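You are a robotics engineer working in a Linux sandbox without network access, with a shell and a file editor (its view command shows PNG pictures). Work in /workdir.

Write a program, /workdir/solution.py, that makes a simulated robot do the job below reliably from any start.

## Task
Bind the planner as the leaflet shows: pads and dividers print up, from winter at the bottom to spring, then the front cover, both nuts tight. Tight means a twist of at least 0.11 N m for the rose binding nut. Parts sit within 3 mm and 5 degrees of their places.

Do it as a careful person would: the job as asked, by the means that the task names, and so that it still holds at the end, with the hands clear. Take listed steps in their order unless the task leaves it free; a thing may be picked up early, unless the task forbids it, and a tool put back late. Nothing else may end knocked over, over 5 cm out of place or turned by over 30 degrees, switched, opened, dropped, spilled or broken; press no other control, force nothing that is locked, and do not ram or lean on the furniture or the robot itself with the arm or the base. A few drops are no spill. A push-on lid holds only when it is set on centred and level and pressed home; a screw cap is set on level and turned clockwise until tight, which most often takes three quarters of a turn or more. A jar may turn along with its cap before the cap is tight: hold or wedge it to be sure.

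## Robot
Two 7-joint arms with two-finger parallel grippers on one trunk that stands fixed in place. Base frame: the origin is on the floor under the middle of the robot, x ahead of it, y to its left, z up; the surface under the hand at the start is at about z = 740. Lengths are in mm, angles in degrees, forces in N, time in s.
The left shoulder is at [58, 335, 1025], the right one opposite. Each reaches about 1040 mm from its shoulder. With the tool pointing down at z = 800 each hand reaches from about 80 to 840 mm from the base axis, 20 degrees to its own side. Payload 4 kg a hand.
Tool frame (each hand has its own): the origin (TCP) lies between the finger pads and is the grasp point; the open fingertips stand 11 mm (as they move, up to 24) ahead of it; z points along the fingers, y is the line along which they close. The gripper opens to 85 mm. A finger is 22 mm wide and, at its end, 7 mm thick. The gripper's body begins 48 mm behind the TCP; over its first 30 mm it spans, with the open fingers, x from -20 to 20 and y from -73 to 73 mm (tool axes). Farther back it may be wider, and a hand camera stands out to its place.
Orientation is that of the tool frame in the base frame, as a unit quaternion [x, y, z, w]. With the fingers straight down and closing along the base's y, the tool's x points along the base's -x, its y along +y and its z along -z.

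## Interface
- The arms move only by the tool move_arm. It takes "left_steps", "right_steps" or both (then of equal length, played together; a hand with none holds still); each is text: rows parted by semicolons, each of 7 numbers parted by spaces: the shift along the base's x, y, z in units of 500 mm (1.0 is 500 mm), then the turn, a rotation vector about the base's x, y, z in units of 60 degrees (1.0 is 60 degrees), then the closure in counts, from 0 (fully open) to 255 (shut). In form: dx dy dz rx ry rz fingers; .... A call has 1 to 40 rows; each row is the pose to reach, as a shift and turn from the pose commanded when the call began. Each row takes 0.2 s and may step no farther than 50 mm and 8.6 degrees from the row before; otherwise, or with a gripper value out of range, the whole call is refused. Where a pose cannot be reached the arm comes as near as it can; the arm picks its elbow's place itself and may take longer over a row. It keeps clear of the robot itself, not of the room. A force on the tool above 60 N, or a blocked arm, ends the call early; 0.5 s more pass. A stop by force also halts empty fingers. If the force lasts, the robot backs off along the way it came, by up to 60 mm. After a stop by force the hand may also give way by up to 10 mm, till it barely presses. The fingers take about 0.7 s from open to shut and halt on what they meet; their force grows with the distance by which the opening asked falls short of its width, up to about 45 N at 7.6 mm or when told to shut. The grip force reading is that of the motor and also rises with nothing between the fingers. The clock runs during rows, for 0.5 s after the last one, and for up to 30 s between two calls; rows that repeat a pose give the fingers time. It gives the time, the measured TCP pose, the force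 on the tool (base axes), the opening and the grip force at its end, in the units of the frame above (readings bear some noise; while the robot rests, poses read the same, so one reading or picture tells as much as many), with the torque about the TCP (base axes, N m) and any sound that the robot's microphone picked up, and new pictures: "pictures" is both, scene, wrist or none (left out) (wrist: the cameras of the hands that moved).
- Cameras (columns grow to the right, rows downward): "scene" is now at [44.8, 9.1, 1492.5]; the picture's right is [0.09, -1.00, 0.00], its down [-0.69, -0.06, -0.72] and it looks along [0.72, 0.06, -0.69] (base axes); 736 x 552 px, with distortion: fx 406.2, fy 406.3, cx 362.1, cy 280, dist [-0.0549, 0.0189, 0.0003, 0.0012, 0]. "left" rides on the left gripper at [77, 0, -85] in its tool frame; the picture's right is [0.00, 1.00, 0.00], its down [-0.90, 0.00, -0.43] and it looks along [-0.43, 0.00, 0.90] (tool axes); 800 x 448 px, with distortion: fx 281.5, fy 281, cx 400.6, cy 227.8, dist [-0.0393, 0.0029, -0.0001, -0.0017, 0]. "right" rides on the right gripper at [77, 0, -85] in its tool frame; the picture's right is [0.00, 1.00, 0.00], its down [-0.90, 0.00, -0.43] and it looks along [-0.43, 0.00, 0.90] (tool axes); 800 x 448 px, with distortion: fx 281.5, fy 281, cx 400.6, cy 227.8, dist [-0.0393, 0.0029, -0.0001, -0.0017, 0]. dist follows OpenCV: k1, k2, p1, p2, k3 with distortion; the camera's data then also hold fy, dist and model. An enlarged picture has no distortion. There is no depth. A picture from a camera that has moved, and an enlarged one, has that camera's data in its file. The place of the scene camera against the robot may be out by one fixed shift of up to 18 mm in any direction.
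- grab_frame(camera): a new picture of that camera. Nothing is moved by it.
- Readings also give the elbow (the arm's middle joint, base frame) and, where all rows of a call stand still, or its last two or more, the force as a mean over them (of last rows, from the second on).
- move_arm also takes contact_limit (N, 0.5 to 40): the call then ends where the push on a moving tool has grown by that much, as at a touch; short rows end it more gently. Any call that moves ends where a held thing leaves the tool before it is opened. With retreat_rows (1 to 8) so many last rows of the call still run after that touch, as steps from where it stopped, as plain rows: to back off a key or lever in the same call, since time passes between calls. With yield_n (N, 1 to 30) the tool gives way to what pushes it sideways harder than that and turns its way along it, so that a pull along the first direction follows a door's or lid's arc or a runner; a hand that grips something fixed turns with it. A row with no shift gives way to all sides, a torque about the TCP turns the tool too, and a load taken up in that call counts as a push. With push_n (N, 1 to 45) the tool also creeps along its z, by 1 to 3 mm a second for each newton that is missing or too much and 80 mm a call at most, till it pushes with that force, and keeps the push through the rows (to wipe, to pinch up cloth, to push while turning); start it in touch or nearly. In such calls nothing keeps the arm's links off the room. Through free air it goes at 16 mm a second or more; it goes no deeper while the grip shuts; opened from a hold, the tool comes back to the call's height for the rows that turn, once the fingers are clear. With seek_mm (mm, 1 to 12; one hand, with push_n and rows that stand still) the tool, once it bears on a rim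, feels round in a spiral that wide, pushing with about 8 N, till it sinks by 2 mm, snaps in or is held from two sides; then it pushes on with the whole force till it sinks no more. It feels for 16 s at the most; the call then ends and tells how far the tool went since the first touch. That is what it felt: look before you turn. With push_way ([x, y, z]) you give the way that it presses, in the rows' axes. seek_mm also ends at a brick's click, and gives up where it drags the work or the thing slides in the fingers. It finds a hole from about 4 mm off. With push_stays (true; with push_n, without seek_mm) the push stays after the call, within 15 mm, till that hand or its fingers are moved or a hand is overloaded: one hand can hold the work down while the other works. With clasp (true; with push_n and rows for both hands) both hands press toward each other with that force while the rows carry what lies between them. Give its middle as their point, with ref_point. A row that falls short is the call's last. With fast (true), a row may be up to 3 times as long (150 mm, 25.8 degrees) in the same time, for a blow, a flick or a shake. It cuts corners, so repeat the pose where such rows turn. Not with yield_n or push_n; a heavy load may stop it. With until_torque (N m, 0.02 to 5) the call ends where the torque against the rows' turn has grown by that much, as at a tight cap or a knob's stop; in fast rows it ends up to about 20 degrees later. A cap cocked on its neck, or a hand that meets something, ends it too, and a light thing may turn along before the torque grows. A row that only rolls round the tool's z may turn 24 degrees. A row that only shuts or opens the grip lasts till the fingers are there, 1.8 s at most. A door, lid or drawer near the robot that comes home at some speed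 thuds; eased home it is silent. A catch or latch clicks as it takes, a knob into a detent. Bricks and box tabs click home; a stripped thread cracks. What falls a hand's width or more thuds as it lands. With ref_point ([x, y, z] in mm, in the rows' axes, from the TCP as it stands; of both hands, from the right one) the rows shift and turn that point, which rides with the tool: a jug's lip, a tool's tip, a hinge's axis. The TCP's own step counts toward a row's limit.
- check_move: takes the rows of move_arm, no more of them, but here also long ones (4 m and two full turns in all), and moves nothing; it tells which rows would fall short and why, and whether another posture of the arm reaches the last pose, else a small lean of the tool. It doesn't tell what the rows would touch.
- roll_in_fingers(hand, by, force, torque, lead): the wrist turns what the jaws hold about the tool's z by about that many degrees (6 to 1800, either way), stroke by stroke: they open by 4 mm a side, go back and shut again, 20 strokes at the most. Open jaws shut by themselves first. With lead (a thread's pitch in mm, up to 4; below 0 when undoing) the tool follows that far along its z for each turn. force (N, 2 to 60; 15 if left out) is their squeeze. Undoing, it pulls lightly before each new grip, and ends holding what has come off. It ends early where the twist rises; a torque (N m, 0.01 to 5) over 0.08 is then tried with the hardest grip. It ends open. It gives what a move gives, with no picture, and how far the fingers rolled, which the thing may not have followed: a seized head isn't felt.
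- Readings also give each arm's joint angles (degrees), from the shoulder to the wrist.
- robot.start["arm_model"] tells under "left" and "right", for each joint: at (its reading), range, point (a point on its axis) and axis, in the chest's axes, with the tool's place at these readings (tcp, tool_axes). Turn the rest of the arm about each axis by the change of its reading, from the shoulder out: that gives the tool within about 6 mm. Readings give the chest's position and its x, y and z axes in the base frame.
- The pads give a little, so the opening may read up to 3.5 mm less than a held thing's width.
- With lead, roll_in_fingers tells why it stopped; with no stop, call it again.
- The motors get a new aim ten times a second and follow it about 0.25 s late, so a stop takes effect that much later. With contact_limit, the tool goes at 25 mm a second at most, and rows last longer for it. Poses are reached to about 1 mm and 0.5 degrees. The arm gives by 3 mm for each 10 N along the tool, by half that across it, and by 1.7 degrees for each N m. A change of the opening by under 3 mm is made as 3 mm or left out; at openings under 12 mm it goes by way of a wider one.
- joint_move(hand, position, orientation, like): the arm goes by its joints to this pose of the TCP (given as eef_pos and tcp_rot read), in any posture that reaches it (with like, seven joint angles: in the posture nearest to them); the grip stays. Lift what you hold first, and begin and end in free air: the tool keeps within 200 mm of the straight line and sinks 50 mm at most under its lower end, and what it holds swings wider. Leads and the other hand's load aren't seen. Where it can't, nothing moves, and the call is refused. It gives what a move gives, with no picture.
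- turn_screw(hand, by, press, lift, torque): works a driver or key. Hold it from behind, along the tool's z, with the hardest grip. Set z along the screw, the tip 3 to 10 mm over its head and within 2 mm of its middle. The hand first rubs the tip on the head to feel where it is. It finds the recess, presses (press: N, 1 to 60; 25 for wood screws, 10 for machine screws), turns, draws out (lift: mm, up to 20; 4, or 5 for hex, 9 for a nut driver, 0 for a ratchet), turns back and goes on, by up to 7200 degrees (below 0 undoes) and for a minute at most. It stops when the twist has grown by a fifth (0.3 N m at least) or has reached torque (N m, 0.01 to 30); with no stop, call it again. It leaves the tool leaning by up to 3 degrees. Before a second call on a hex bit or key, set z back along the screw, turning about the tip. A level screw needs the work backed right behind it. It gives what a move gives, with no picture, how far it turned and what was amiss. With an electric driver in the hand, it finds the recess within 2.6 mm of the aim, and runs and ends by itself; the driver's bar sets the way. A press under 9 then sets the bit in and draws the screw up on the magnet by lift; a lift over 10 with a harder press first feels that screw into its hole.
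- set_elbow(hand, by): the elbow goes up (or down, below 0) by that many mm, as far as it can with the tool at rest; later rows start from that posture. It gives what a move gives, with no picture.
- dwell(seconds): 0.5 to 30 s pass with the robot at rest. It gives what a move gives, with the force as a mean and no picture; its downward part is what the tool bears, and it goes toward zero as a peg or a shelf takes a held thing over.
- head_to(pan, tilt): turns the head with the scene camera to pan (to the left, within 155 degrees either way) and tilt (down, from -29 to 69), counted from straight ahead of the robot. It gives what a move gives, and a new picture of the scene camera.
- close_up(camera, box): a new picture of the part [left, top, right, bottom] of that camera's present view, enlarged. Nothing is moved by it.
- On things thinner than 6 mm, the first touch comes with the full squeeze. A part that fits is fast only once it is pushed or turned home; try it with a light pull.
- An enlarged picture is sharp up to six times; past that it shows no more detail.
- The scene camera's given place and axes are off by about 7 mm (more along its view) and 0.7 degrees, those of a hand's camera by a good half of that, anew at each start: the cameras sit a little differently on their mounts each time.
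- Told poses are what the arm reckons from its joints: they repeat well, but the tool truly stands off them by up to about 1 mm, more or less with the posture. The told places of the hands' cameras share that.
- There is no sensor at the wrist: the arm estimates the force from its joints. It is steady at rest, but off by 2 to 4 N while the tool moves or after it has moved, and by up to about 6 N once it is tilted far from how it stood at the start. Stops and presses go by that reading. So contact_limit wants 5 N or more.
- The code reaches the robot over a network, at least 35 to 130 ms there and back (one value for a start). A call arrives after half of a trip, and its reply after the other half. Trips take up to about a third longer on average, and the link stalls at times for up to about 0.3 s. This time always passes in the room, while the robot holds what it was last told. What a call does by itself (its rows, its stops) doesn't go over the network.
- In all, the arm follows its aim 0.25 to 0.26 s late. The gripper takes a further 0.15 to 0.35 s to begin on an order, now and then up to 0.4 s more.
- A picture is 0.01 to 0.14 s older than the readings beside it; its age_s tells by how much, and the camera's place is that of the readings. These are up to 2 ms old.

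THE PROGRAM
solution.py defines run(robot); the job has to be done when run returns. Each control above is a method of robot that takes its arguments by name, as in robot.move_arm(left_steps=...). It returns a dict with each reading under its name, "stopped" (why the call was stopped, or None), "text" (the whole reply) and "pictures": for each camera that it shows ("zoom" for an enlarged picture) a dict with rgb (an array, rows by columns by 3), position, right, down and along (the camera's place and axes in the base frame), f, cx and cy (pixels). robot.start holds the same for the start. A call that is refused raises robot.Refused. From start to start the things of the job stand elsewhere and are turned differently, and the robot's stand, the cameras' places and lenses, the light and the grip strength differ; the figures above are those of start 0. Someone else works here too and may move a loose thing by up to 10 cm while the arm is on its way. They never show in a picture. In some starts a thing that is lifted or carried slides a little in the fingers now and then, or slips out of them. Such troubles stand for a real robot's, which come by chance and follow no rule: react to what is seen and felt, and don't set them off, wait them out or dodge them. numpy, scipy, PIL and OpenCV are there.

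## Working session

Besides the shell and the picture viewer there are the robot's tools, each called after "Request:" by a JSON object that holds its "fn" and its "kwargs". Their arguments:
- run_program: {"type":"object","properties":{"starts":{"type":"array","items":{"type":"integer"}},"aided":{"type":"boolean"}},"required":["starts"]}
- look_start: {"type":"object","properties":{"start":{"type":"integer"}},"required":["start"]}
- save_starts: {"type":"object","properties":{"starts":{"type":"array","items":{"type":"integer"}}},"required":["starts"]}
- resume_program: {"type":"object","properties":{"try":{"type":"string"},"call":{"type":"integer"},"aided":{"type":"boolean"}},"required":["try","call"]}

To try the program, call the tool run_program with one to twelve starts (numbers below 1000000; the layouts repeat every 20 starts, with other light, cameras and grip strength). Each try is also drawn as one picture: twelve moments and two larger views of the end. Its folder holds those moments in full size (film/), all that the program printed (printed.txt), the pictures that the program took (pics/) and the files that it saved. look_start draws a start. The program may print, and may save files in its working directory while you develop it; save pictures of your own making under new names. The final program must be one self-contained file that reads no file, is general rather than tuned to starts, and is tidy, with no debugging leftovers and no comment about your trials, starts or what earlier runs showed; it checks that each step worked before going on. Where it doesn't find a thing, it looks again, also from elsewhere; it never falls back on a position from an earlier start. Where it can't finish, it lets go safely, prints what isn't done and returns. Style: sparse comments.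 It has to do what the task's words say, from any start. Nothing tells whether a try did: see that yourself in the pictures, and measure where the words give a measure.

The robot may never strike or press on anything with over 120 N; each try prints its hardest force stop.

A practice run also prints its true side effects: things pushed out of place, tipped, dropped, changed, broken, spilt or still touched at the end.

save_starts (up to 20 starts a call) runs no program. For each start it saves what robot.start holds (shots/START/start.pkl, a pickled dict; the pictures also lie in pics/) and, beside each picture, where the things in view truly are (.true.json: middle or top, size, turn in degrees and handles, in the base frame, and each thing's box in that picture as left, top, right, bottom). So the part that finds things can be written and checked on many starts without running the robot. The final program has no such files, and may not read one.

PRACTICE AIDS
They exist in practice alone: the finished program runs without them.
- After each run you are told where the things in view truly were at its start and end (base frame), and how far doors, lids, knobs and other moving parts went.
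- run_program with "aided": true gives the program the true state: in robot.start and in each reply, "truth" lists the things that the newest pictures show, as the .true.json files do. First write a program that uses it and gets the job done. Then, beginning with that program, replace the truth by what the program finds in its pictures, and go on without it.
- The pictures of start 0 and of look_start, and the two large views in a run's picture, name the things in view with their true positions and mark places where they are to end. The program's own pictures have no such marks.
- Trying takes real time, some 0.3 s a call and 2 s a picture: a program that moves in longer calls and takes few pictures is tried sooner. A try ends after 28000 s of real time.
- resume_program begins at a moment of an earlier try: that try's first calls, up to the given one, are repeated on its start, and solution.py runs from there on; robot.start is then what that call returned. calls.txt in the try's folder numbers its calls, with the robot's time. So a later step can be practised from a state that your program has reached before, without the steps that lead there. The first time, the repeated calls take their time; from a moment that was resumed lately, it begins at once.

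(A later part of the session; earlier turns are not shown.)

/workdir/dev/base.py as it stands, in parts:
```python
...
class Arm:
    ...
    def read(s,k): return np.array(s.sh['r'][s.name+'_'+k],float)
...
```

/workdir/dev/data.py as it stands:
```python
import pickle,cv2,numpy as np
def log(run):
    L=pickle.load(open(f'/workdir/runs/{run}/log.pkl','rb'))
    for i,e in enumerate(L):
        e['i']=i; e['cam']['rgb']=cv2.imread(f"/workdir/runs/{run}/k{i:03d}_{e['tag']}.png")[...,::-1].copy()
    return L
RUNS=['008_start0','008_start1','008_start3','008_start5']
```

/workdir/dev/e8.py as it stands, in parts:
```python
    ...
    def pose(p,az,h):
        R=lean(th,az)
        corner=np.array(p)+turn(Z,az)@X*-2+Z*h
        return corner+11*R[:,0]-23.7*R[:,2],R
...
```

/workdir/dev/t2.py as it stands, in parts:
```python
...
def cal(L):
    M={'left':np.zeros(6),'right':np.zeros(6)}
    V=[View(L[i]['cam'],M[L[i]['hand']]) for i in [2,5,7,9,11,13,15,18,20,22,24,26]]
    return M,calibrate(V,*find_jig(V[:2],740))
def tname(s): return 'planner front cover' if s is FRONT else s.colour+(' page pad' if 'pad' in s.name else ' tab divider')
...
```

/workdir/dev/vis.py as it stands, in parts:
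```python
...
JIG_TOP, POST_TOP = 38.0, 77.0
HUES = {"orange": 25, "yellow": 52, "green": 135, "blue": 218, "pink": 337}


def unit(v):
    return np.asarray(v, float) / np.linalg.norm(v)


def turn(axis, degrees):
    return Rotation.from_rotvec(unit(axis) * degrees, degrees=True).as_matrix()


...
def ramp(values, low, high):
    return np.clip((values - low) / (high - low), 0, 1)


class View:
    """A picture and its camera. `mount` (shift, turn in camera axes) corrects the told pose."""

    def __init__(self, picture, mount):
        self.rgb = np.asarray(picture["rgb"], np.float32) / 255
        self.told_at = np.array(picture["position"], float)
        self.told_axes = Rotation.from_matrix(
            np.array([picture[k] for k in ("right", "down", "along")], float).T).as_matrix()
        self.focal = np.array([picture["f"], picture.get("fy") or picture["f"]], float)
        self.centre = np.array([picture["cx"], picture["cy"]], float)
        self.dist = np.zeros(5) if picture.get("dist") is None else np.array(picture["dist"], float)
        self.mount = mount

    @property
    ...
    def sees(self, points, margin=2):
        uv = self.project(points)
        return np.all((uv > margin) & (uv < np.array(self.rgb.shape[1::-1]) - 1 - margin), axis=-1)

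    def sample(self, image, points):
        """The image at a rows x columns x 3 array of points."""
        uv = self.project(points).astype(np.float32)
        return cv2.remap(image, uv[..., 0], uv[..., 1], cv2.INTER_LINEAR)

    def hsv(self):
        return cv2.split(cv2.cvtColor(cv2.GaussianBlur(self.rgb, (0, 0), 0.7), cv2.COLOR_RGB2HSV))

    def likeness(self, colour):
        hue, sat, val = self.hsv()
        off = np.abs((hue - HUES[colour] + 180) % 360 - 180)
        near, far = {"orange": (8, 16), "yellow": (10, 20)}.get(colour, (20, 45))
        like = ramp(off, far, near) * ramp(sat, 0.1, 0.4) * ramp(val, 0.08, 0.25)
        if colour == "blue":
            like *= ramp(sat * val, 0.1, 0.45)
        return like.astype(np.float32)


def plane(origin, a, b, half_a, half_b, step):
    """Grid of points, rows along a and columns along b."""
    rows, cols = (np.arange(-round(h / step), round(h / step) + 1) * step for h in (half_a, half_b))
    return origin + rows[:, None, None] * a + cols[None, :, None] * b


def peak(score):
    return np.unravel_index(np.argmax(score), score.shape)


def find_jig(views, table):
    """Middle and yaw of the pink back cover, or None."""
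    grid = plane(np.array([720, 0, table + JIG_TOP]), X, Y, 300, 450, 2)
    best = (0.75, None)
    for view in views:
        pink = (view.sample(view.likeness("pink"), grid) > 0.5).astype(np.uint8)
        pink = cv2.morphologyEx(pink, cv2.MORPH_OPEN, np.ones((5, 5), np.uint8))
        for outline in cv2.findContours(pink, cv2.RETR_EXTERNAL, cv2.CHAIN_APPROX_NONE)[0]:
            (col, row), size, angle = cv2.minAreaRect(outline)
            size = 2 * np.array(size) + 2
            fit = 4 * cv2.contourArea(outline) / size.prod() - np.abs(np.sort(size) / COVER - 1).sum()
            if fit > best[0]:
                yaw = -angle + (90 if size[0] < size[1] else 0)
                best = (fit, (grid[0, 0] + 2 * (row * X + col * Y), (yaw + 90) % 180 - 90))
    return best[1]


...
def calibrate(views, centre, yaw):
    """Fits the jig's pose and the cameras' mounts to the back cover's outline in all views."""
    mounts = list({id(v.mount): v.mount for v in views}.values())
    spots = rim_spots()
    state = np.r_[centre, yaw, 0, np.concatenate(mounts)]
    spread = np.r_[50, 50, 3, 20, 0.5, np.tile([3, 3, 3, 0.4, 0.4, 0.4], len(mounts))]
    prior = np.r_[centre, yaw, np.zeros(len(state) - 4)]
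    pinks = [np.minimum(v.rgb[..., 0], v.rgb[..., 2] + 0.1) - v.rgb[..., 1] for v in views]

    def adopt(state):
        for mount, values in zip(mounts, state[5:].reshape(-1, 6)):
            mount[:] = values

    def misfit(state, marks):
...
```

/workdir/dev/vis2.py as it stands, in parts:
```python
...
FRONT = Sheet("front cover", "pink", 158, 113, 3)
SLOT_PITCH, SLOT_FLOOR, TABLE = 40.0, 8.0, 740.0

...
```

View /workdir/v/a.png

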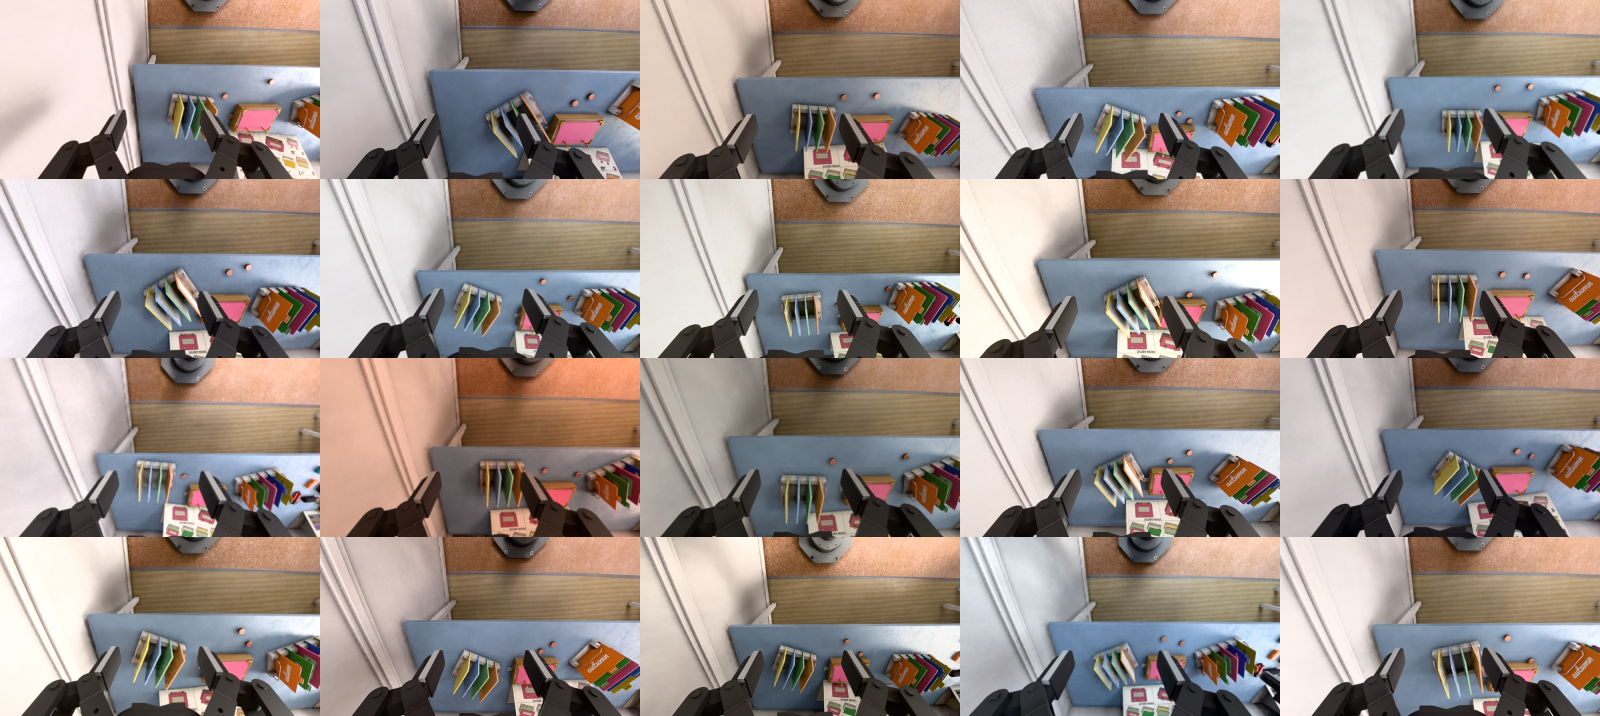

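```bash
cd /workdir/dev; python3 - <<'E'
s=open('vis.py').read()
s=s.replace('''HUES = {"orange": 25, "yellow": 52, "green": 135, "blue": 218, "pink": 337}
''','''TABLE = 740.0
TABLE_TINT = np.array([0.83, 1.0, 1.2])
# Colour: hue, its full and its last tolerance, least and full chroma.
COLOURS = {"orange": (24, 8, 16, 0.1, 0.45), "yellow": (50, 10, 20, 0.1, 0.4), "green": (130, 25, 55, 0.04, 0.2),
           "blue": (218, 15, 40, 0.12, 0.36), "pink": (338, 15, 35, 0.1, 0.35), "gold": (41, 10, 20, 0.15, 0.4),
           "rose": (17, 10, 20, 0.03, 0.14)}
''')
s=s.replace('''class View:
    """A picture and its camera. `mount` (shift, turn in camera axes) corrects the told pose."""

    def __init__(self, picture, mount):
        self.rgb = np.asarray(picture["rgb"], np.float32) / 255
''','''class Eye:
    """Corrections for one camera: its mount (shift, turn in camera axes) and its colour gains."""

    def __init__(self):
        self.mount, self.gain = np.zeros(6), np.ones(3, np.float32)

    def balance(self, picture):
        view = View(picture, Eye())
        grid = plane(np.array([700, 0, TABLE]), X, Y, 160, 450, 4)
        seen = view.sample(cv2.GaussianBlur(view.rgb, (0, 0), 2), grid)[view.sees(grid)]
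        seen = seen[(seen.min(1) > 0.12) & (seen.max(1) < 0.95)]
        tints = np.log(seen / seen[:, 1:2] / TABLE_TINT)[:, ::2]
        counts, reds, blues = np.histogram2d(*tints.T, 60, [[-0.6, 0.6]] * 2)
        row, col = peak(cv2.GaussianBlur(counts, (0, 0), 1.5))
        gain = np.exp(-np.array([reds[row] + 0.01, 0, blues[col] + 0.01]))
        self.gain = (gain / gain.mean()).astype(np.float32)


class View:
    """A picture with its camera."""

    def __init__(self, picture, eye):
        self.rgb = np.asarray(picture["rgb"], np.float32) / 255 * eye.gain
''').replace("self.mount = mount\n","self.mount = eye.mount\n")
a=s.index("    def hsv(self)"); b=s.index("def plane(")
s=s[:a]+'''    def likeness(self, colour):
        hue, sat, val = cv2.split(cv2.cvtColor(cv2.GaussianBlur(self.rgb, (0, 0), 0.7), cv2.COLOR_RGB2HSV))
        middle, near, far, least, full = COLOURS[colour]
        off = np.abs((hue - middle + 180) % 360 - 180)
        return (ramp(off, far, near) * ramp(sat * val, least, full)).astype(np.float32)


'''+s[b:]
s=s.replace("def find_jig(views, table):","def find_jig(views):").replace("table + JIG_TOP","TABLE + JIG_TOP").replace("np.r_[50, 50, 3, 20","np.r_[50, 50, 1, 20")
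open('vis.py','w').write(s)
s=open('vis2.py').read().replace("SLOT_PITCH, SLOT_FLOOR, TABLE = 40.0, 8.0, 740.0","SLOT_PITCH, SLOT_FLOOR = 40.0, 8.0")
s+='''

def disc(radius, step, inner=-1.0):
    span = np.arange(-np.ceil(radius / step), np.ceil(radius / step) + 1) * step
    r = np.hypot(span[:, None], span)
    mask = ((r <= radius) & (r >= inner)).astype(np.float32)
    return mask / mask.sum()


def fit_rim(view, centre, a, b, radii):
    """Circle where the plain colour at radii[0] ends on the way to radii[-1]: middle, radius, share found."""
    angles = np.linspace(0, 2 * np.pi, 48, endpoint=False)
    spokes = np.c_[np.cos(angles), np.sin(angles)]
    smooth = cv2.GaussianBlur(view.rgb, (0, 0), 1.0)
    for _ in range(2):
        profiles = view.sample(smooth, centre + (spokes @ [a, b])[:, None] * radii[None, :, None])
        slope = np.linalg.norm(np.gradient(profiles, axis=1), axis=2)
        crest = (slope >= np.roll(slope, 1, 1)) & (slope >= np.roll(slope, -1, 1))
        crest &= slope > np.maximum(0.3 * slope.max(1, keepdims=True), 0.2 * np.median(slope.max(1)))
        rim = spokes * radii[np.argmax(crest, 1), None]
        fit = least_squares(lambda c: np.linalg.norm(rim - c[:2], axis=1) - c[2],
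                            [0, 0, np.median(np.linalg.norm(rim, axis=1))], loss="cauchy", f_scale=0.15)
        centre = centre + fit.x[:2] @ [a, b]
    return centre, fit.x[2], np.mean(np.abs(fit.fun) < 0.3)


def find_holes(view, middle, a, b):
    """The two punched holes near `middle` in the plane of a and b (b runs from hole to hole), or None."""
    step = 0.5
    grid = plane(middle, a, b, 34, 72, step)
    flat = cv2.GaussianBlur(view.sample(view.rgb, grid), (0, 0), 0.7)
    square = np.sum(flat ** 2, 2)
    ring, core = disc(7, step, 5), disc(3.5, step)
    around = cv2.filter2D(flat, -1, ring)
    rough = cv2.filter2D(square, -1, ring) - np.sum(around ** 2, 2)
    unlike = cv2.filter2D(square, -1, core) + np.sum(around * (around - 2 * cv2.filter2D(flat, -1, core)), 2)
    score = np.sqrt(np.maximum(unlike, 0)) / (np.sqrt(np.maximum(rough, 0)) + 0.04) * view.sees(grid, 20)
    best = (1.2, None)
    for rows in range(-44, 45):
        cols = round(np.sqrt((80 / step) ** 2 - rows ** 2))
        low, high = max(0, -rows), len(score) - max(0, rows)
        pair = np.minimum(score[low:high, :-cols], score[low + rows:high + rows, cols:])
        row, col = peak(pair)
        if pair[row, col] > best[0]:
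            best = (pair[row, col], [grid[low + row, col], grid[low + row + rows, col + cols]])
    if best[1] is None:
        return None
    fits = [fit_rim(view, hole, a, b, np.linspace(6, 2, 41)) for hole in best[1]]
    return np.array([f[0] for f in fits]), best[0], [f[1:] for f in fits]


def find_tip(view, guess):
    """Middle of a post's gold tip near `guess`, or None."""
    step = 0.1
    grid = plane(guess - 0.5 * Z, X, Y, 9, 9, step)
    gold = view.sample(view.likeness("gold"), grid)
    away = unit((guess - view.at) * (1, 1, 0))
    ring = disc(4.2, step, 3.2)
    span = (np.arange(len(ring)) - len(ring) // 2) * step
    ring *= span[:, None] * away[0] + span * away[1] > -1.5
    score = cv2.filter2D(gold, -1, disc(2.7, step)) - cv2.filter2D(gold, -1, ring / ring.sum())
    return grid[peak(score)] + 0.5 * Z, score.max()
'''
open('vis2.py','w').write(s)
s=open('t2.py').read()
s=s.replace("M={'left':np.zeros(6),'right':np.zeros(6)}","M={'left':Eye(),'right':Eye()}; M['left'].balance(L[2]['cam']); M['right'].balance(L[5]['cam'])").replace("find_jig(V[:2],740)","find_jig(V[:2])")
open('t2.py','w').write(s)
E
python3 t2.py | cut -c1-220
cat > t3.py <<'E'
from t2 import *
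np.set_printoptions(precision=2)
for r in RUNS:
    L=log(r); M,(c,yaw,*_)=cal(L); print(r,c,M['left'].gain,M['right'].gain)
    posts=np.array([c+turn(Z,yaw)@[41.5,s*40,39] for s in (-1,1)]); tips={}
    for e in L:
        v=View(e['cam'],M[e['hand']])
        if e['tag'] in ('watch0z','watch0zz','after'):
            t=[find_tip(v,p) for p in posts]; print('  ',e['tag'],e['hand'],e.get('name'),[((a-p)[:2],round(float(s),2)) for (a,s),p in zip(t,posts)])
            if e['tag']=='watch0zz': tips[e['hand']]=np.array([a for a,s in t])
        if e['tag']=='hover':
            S=e['S']; th=5 if 'pad' in e['name'] else 3 if 'cover' in e['name'] else 2
            h=find_holes(v,e['holes']+th/2*Z,S[:,1],S[:,0] if S[1,0]>0 else -S[:,0]); t=e['truth'][e['name']]
            if h is None: print('     none',e['name']); continue
            print('     HOLES',e['name'],(h[0]-tips[e['hand']])[:,:2].ravel(),'sep %.2f score %.1f'%(np.linalg.norm(h[0][0]-h[0][1]),h[1]),np.array(h[2]).ravel(),t['centre'],t['yaw'],t['tilt'])
E
python3 t3.py
```

```text
008_start0 0.33 [704.8 370.5 861. ] 20.0 [709.0, 373.0, 771.0] 21.0 [('orange', 0.34), ('green', 0.5), ('pink', 0.35), ('blue', 0.34), ('yellow', 0.16)] second 0.03 7.2s
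008_start0 0.43 [ 719.7 -241.6  853. ] -5.0 [722.0, -242.0, 771.0] -6.0 [('yellow', 0.36), ('blue', 0.53), ('green', 0.58), ('orange', 0.27)] second 0.02 4.9s
     blue pad 0.72 along 1.5 across 0.4 yaw 0.0
     blue divider 0.61 along -2.1 across 0.9 yaw 0.0
     orange pad 0.59 along 0.1 across 0.0 yaw -1.0
     orange divider 0.65 along -0.1 across 0.9 yaw 0.5
     yellow pad 0.72 along 0.5 across 1.0 yaw -0.5
     yellow divider 0.59 along 0.9 across -1.1 yaw 0.0
     green pad 0.94 along 1.5 across -0.0 yaw -0.5
     green divider 0.82 along -0.5 across -0.1 yaw -0.5
     front cover 0.75 along 2.9 across -0.1 yaw 0.0
008_start1 0.49 [644.1 265.7 861. ] -17.5 [644.0, 267.0, 771.0] -17.0 [('orange', 0.48), ('green', 0.45), ('pink', 0.64), ('blue', 0.47), ('yellow', 0.52)] second 0.07 6.6s
008_start1 0.56 [ 697.7 -232.3  853. ] 35.0 [701.0, -230.0, 771.0] 35.0 [('yellow', 0.59), ('blue', 0.48), ('green', 0.7), ('orange', 0.49)] second 0.02 4.6s
     blue pad 0.66 along 1.4 across 0.6 yaw 0.0
     blue divider 0.87 along -0.2 across -0.6 yaw 0.0
     orange pad 0.73 along 0.9 across 0.6 yaw 0.0
     orange divider 0.69 along 0.5 across -0.9 yaw -0.5
     yellow pad 0.81 along 1.9 across 0.1 yaw 0.5
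     yellow divider 0.77 along 1.5 across -1.9 yaw -0.5
     green pad 0.92 along 1.4 across 1.6 yaw 0.0
     green divider 0.86 along -1.4 across -2.3 yaw -1.5
     front cover 0.96 along 1.0 across -1.9 yaw -0.5
008_start3 0.44 [679.5 230.8 861. ] 7.5 [680.0, 232.0, 771.0] 6.0 [('orange', 0.34), ('green', 0.45), ('pink', 0.56), ('blue', 0.57), ('yellow', 0.33)] second 0.06 6.2s
008_start3 0.48 [ 730.3 -256.5  853. ] -25.0 [732.0, -257.0, 771.0] -24.0 [('yellow', 0.45), ('blue', 0.58), ('green', 0.59), ('orange', 0.3)] second 0.01 4.5s
     blue pad 0.84 along 2.2 across 1.0 yaw 0.5
     blue divider 0.92 along 0.9 across -0.9 yaw 0.5
     orange pad 0.70 along 0.2 across 0.5 yaw 0.5
     orange divider 0.85 along -0.0 across -0.9 yaw 0.0
     yellow pad 0.70 along 2.2 across 0.5 yaw 0.5
     yellow divider 0.81 along -0.0 across -0.9 yaw 0.0
     green pad 0.95 along 1.2 across 0.5 yaw 0.5
     green divider 0.94 along 0.5 across -0.9 yaw 0.0
     front cover 0.82 along 1.5 across -0.4 yaw 0.0
008_start5 0.34 [730. 270. 861.] 0.0 [732.0, 270.0, 771.0] 0.0 [('orange', 0.3), ('green', 0.32), ('pink', 0.45), ('blue', 0.35), ('yellow', 0.29)] second 0.04 6.3s
008_start5 0.37 [ 674.9 -206.8  853. ] 35.0 [677.0, -208.0, 771.0] 36.0 [('yellow', 0.39), ('blue', 0.39), ('green', 0.45), ('orange', 0.3)] second 0.00 4.7s
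     blue pad 0.74 along 2.9 across 1.6 yaw -0.5
008_start0 [764.99  69.06 777.84] [0.91 1.01 1.08] [0.91 1.02 1.07]
   watch0z left None [(array([-0.7,  1. ]), 0.9), (array([-0.7,  0.2]), 0.99)]
   watch0zz left None [(array([-0.6,  0.7]), 0.96), (array([-0.5,  0.2]), 1.0)]
   watch0z right None [(array([-0.3,  0.6]), 0.92), (array([-0.3, -0.1]), 0.99)]
   watch0zz right None [(array([-0.4,  0.1]), 0.97), (array([-0.4, -0.3]), 1.0)]
     HOLES blue page pad [0.79 0.32 0.77 0.39] sep 79.57 score 17.0 [3.76 0.92 3.82 0.96] [766.0, 70.0, 833.0] -90.0 9
   after left blue page pad [(array([-1.4,  0.9]), 0.85), (array([-1.4, -0.2]), 0.97)]
     HOLES blue tab divider [ 0.13  1.7  -0.16  2.31] sep 80.21 score 11.0 [3.98 0.79 3.9  0.88] [759.0, 71.0, 833.0] -90.0 9
   after right blue tab divider [(array([0. , 1.1]), 0.87), (array([-0.4,  0. ]), 0.96)]
     HOLES orange page pad [0.64 0.69 0.43 0.86] sep 79.66 score 13.5 [3.72 0.88 3.78 1.  ] [766.0, 70.0, 832.0] -90.0 9
   after left orange page pad [(array([-0.7,  7.6]), 0.29), (array([-0.9,  1.2]), 0.5)]
     HOLES orange tab divider [0.71 0.65 0.85 1.  ] sep 79.95 score 6.1 [4.06 0.73 4.15 0.77] [759.0, 70.0, 831.0] -90.0 9
   after right orange tab divider [(array([-0.2,  7.6]), 0.27), (array([-0.1,  1.2]), 0.63)]
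     HOLES yellow page pad [1.22 1.4  1.1  1.33] sep 79.43 score 14.8 [3.7  0.9  3.76 0.98] [766.0, 71.0, 831.0] -90.0 9
   after left yellow page pad [(array([-1.3,  7.7]), 0.38), (array([-0.1,  0.9]), 0.85)]
     HOLES yellow tab divider [0.43 1.82 0.35 2.27] sep 80.05 score 6.6 [3.67 0.9  3.88 0.9 ] [759.0, 71.0, 832.0] -90.0 9
   after right yellow tab divider [(array([-1.2,  7.5]), 0.19), (array([-0.8, -1.6]), 0.04)]
     HOLES green page pad [1.12 0.28 0.77 0.15] sep 79.37 score 14.6 [3.77 0.98 3.8  1.  ] [766.0, 70.0, 832.0] -90.0 9
   after left green page pad [(array([-0.5,  1.3]), 0.88), (array([-0.7,  0.1]), 0.98)]
     HOLES green tab divider [1.84 0.92 1.66 1.19] sep 79.88 score 6.9 [4.03 0.67 4.18 0.75] [760.0, 70.0, 833.0] -90.0 9
   after right green tab divider [(array([0., 1.]), 0.85), (array([ 0. , -0.2]), 0.93)]
     HOLES planner front cover [1.08 1.46 1.18 1.7 ] sep 79.85 score 16.1 [3.59 1.   3.84 0.96] [766.0, 71.0, 832.0] -90.0 9
   after right planner front cover [(array([-0.1,  1.1]), 0.88), (array([-0.1,  0.2]), 0.98)]
008_start1 [764.62  19.16 777.67] [1.02 1.01 0.98] [0.97 1.02 1.01]
   watch0z left None [(array([-0.1,  0.4]), 1.0), (array([ 0. , -0.7]), 0.99)]
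   watch0zz left None [(array([0. , 0.2]), 1.0), (array([ 0.2, -0.6]), 1.0)]
   watch0z right None [(array([-0.4,  1.5]), 0.98), (array([-0.5,  0.2]), 0.99)]
   watch0zz right None [(array([-0.5,  1.1]), 1.0), (array([-0.5,  0.1]), 1.0)]
     HOLES blue page pad [0.92 1.3  0.23 1.88] sep 79.79 score 15.3 [3.82 0.96 3.81 0.98] [766.0, 21.0, 832.0] -90.0 9
   after left blue page pad [(array([-0.5,  1.3]), 0.99), (array([-0.4,  0. ]), 0.98)]
     HOLES blue tab divider [ 0.16 -1.37  0.64 -0.11] sep 80.26 score 10.9 [3.78 0.75 3.86 0.77] [759.0, 19.0, 832.0] -90.0 9
   after right blue tab divider [(array([-0.2,  1.7]), 0.98), (array([-0.6,  0.2]), 0.97)]
     HOLES orange page pad [5.09 4.46 1.34 4.71] sep 79.52 score 16.6 [3.79 0.96 3.78 0.94] [769.0, 23.0, 832.0] -87.0 9
   after left orange page pad [(array([-0.1,  0. ]), 0.29), (array([-0.2,  0.9]), 0.3)]
     HOLES orange tab divider [0.78 0.45 0.88 1.42] sep 79.97 score 6.5 [3.99 0.77 3.98 0.92] [759.0, 21.0, 833.0] -90.0 9
   after right orange tab divider [(array([-0.5,  0.6]), 0.36), (array([-0.5,  1.1]), 0.48)]
     none yellow page pad
   after left yellow page pad [(array([-0.2,  0.2]), 0.33), (array([0.3, 0.8]), 0.41)]
     HOLES yellow tab divider [0.92 1.83 0.84 2.11] sep 79.28 score 10.4 [3.69 1.   3.71 1.  ] [760.0, 21.0, 832.0] -90.0 9
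   after right yellow tab divider [(array([6. , 4.6]), 0.16), (array([-1.1, -3. ]), 0.21)]
     HOLES green page pad [0.69 0.2  0.22 0.85] sep 79.85 score 14.8 [3.87 0.85 3.81 0.98] [766.0, 20.0, 833.0] -90.0 9
   after left green page pad [(array([-0.3,  0.8]), 0.98), (array([-0.4, -0.2]), 0.99)]
     HOLES green tab divider [-0.12  0.18 -0.17  0.52] sep 79.34 score 7.4 [3.65 0.96 3.77 0.94] [758.0, 20.0, 832.0] -90.0 9
   after right green tab divider [(array([-0.4,  1.7]), 0.95), (array([-0.5,  0.3]), 0.97)]
     HOLES planner front cover [6.4  0.86 6.76 1.44] sep 79.58 score 18.0 [3.56 1.   3.82 0.85] [772.0, 21.0, 831.0] -90.0 9
   after right planner front cover [(array([-0.7,  1.8]), 0.97), (array([-0.8,  0.5]), 0.99)]
008_start3 [815.68 -30.8  778.51] [0.97 1.   1.03] [0.96 1.01 1.04]
   watch0z left None [(array([-1.9,  0.1]), 0.96), (array([-1.8, -0.9]), 0.98)]
   watch0zz left None [(array([-1.4,  0.3]), 0.97), (array([-1.5, -0.5]), 1.0)]
   watch0z right None [(array([-0.8,  0.8]), 0.97), (array([-1. ,  0.2]), 0.99)]
   watch0zz right None [(array([-0.9,  0.3]), 0.99), (array([-1.1,  0. ]), 1.0)]
     HOLES blue page pad [-1.01 -1.3  -0.42 -0.86] sep 79.65 score 13.4 [3.77 1.   3.78 0.96] [814.0, -31.0, 831.0] -90.0 8
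   after left blue page pad [(array([-2. ,  0.3]), 0.93), (array([-2. , -0.7]), 0.96)]
     HOLES blue tab divider [-0.09  1.72 -0.16  2.28] sep 80.26 score 9.4 [3.96 0.69 3.82 0.81] [808.0, -29.0, 831.0] -90.0 9
   after right blue tab divider [(array([-1.5,  1.2]), 0.96), (array([-1.8,  0.5]), 0.98)]
     HOLES orange page pad [-1.75 -1.15 -1.53 -1.01] sep 79.34 score 12.2 [3.73 1.   3.75 1.  ] [813.0, -31.0, 831.0] -90.0 9
   after left orange page pad [(array([-0.7, -0.1]), 0.56), (array([-0.7,  0.3]), 0.66)]
     HOLES orange tab divider [-0.14  2.58 -0.    3.14] sep 80.26 score 5.0 [4.06 0.77 3.84 0.73] [809.0, -28.0, 832.0] -90.0 9
   after right orange tab divider [(array([ 1. , -0.2]), 0.48), (array([0.2, 1.3]), 0.57)]
     HOLES yellow page pad [-1.39 -0.8  -1.33 -0.83] sep 79.17 score 12.7 [3.75 1.   3.71 1.  ] [814.0, -31.0, 830.0] -90.0 9
   after left yellow page pad [(array([-6.4,  4.2]), 0.35), (array([-0.8,  0.3]), 0.32)]
     HOLES yellow tab divider [-0.2   2.22 -0.29  2.42] sep 79.90 score 7.4 [3.84 0.69 3.87 0.81] [808.0, -29.0, 831.0] -90.0 9
   after right yellow tab divider [(array([4.7, 6.9]), 0.26), (array([4.9, 2.4]), 0.29)]
     HOLES green page pad [-1.43 -1.96 -1.3  -1.87] sep 79.29 score 12.2 [3.78 1.   3.77 1.  ] [814.0, -32.0, 830.0] -90.0 9
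   after left green page pad [(array([-1.6,  0.5]), 0.93), (array([-1.6, -0.5]), 0.97)]
     HOLES green tab divider [-0.39  2.62 -0.52  2.57] sep 79.65 score 5.8 [3.84 0.77 4.07 0.79] [808.0, -29.0, 831.0] -90.0 9
   after right green tab divider [(array([-1.6,  1.4]), 0.93), (array([-1.8,  0.6]), 0.96)]
     HOLES planner front cover [-0.44  2.25 -0.55  2.34] sep 79.80 score 13.9 [3.8  0.81 3.84 0.96] [815.0, -29.0, 830.0] -90.0 9
   after right planner front cover [(array([-1.6,  1.3]), 0.94), (array([-1.7,  0.7]), 0.96)]
008_start5 [764.66  20.06 778.35] [0.96 1.01 1.04] [0.94 1.01 1.04]
   watch0z left None [(array([-0.4,  0.1]), 0.95), (array([-0.2, -1.3]), 0.98)]
   watch0zz left None [(array([0.4, 0.4]), 0.99), (array([ 0.5, -0.5]), 1.0)]
   watch0z right None [(array([-0.2,  1.1]), 0.96), (array([-0.5, -0.1]), 0.99)]
   watch0zz right None [(array([-0.2,  1. ]), 0.98), (array([-0.5,  0. ]), 1.0)]
     HOLES blue page pad [-0.16 -1.51 -1.18  0.94] sep 81.56 score 1.5 [4.96 0.35 5.45 0.44] [688.0, -225.0, 800.0] 36.0 90
```

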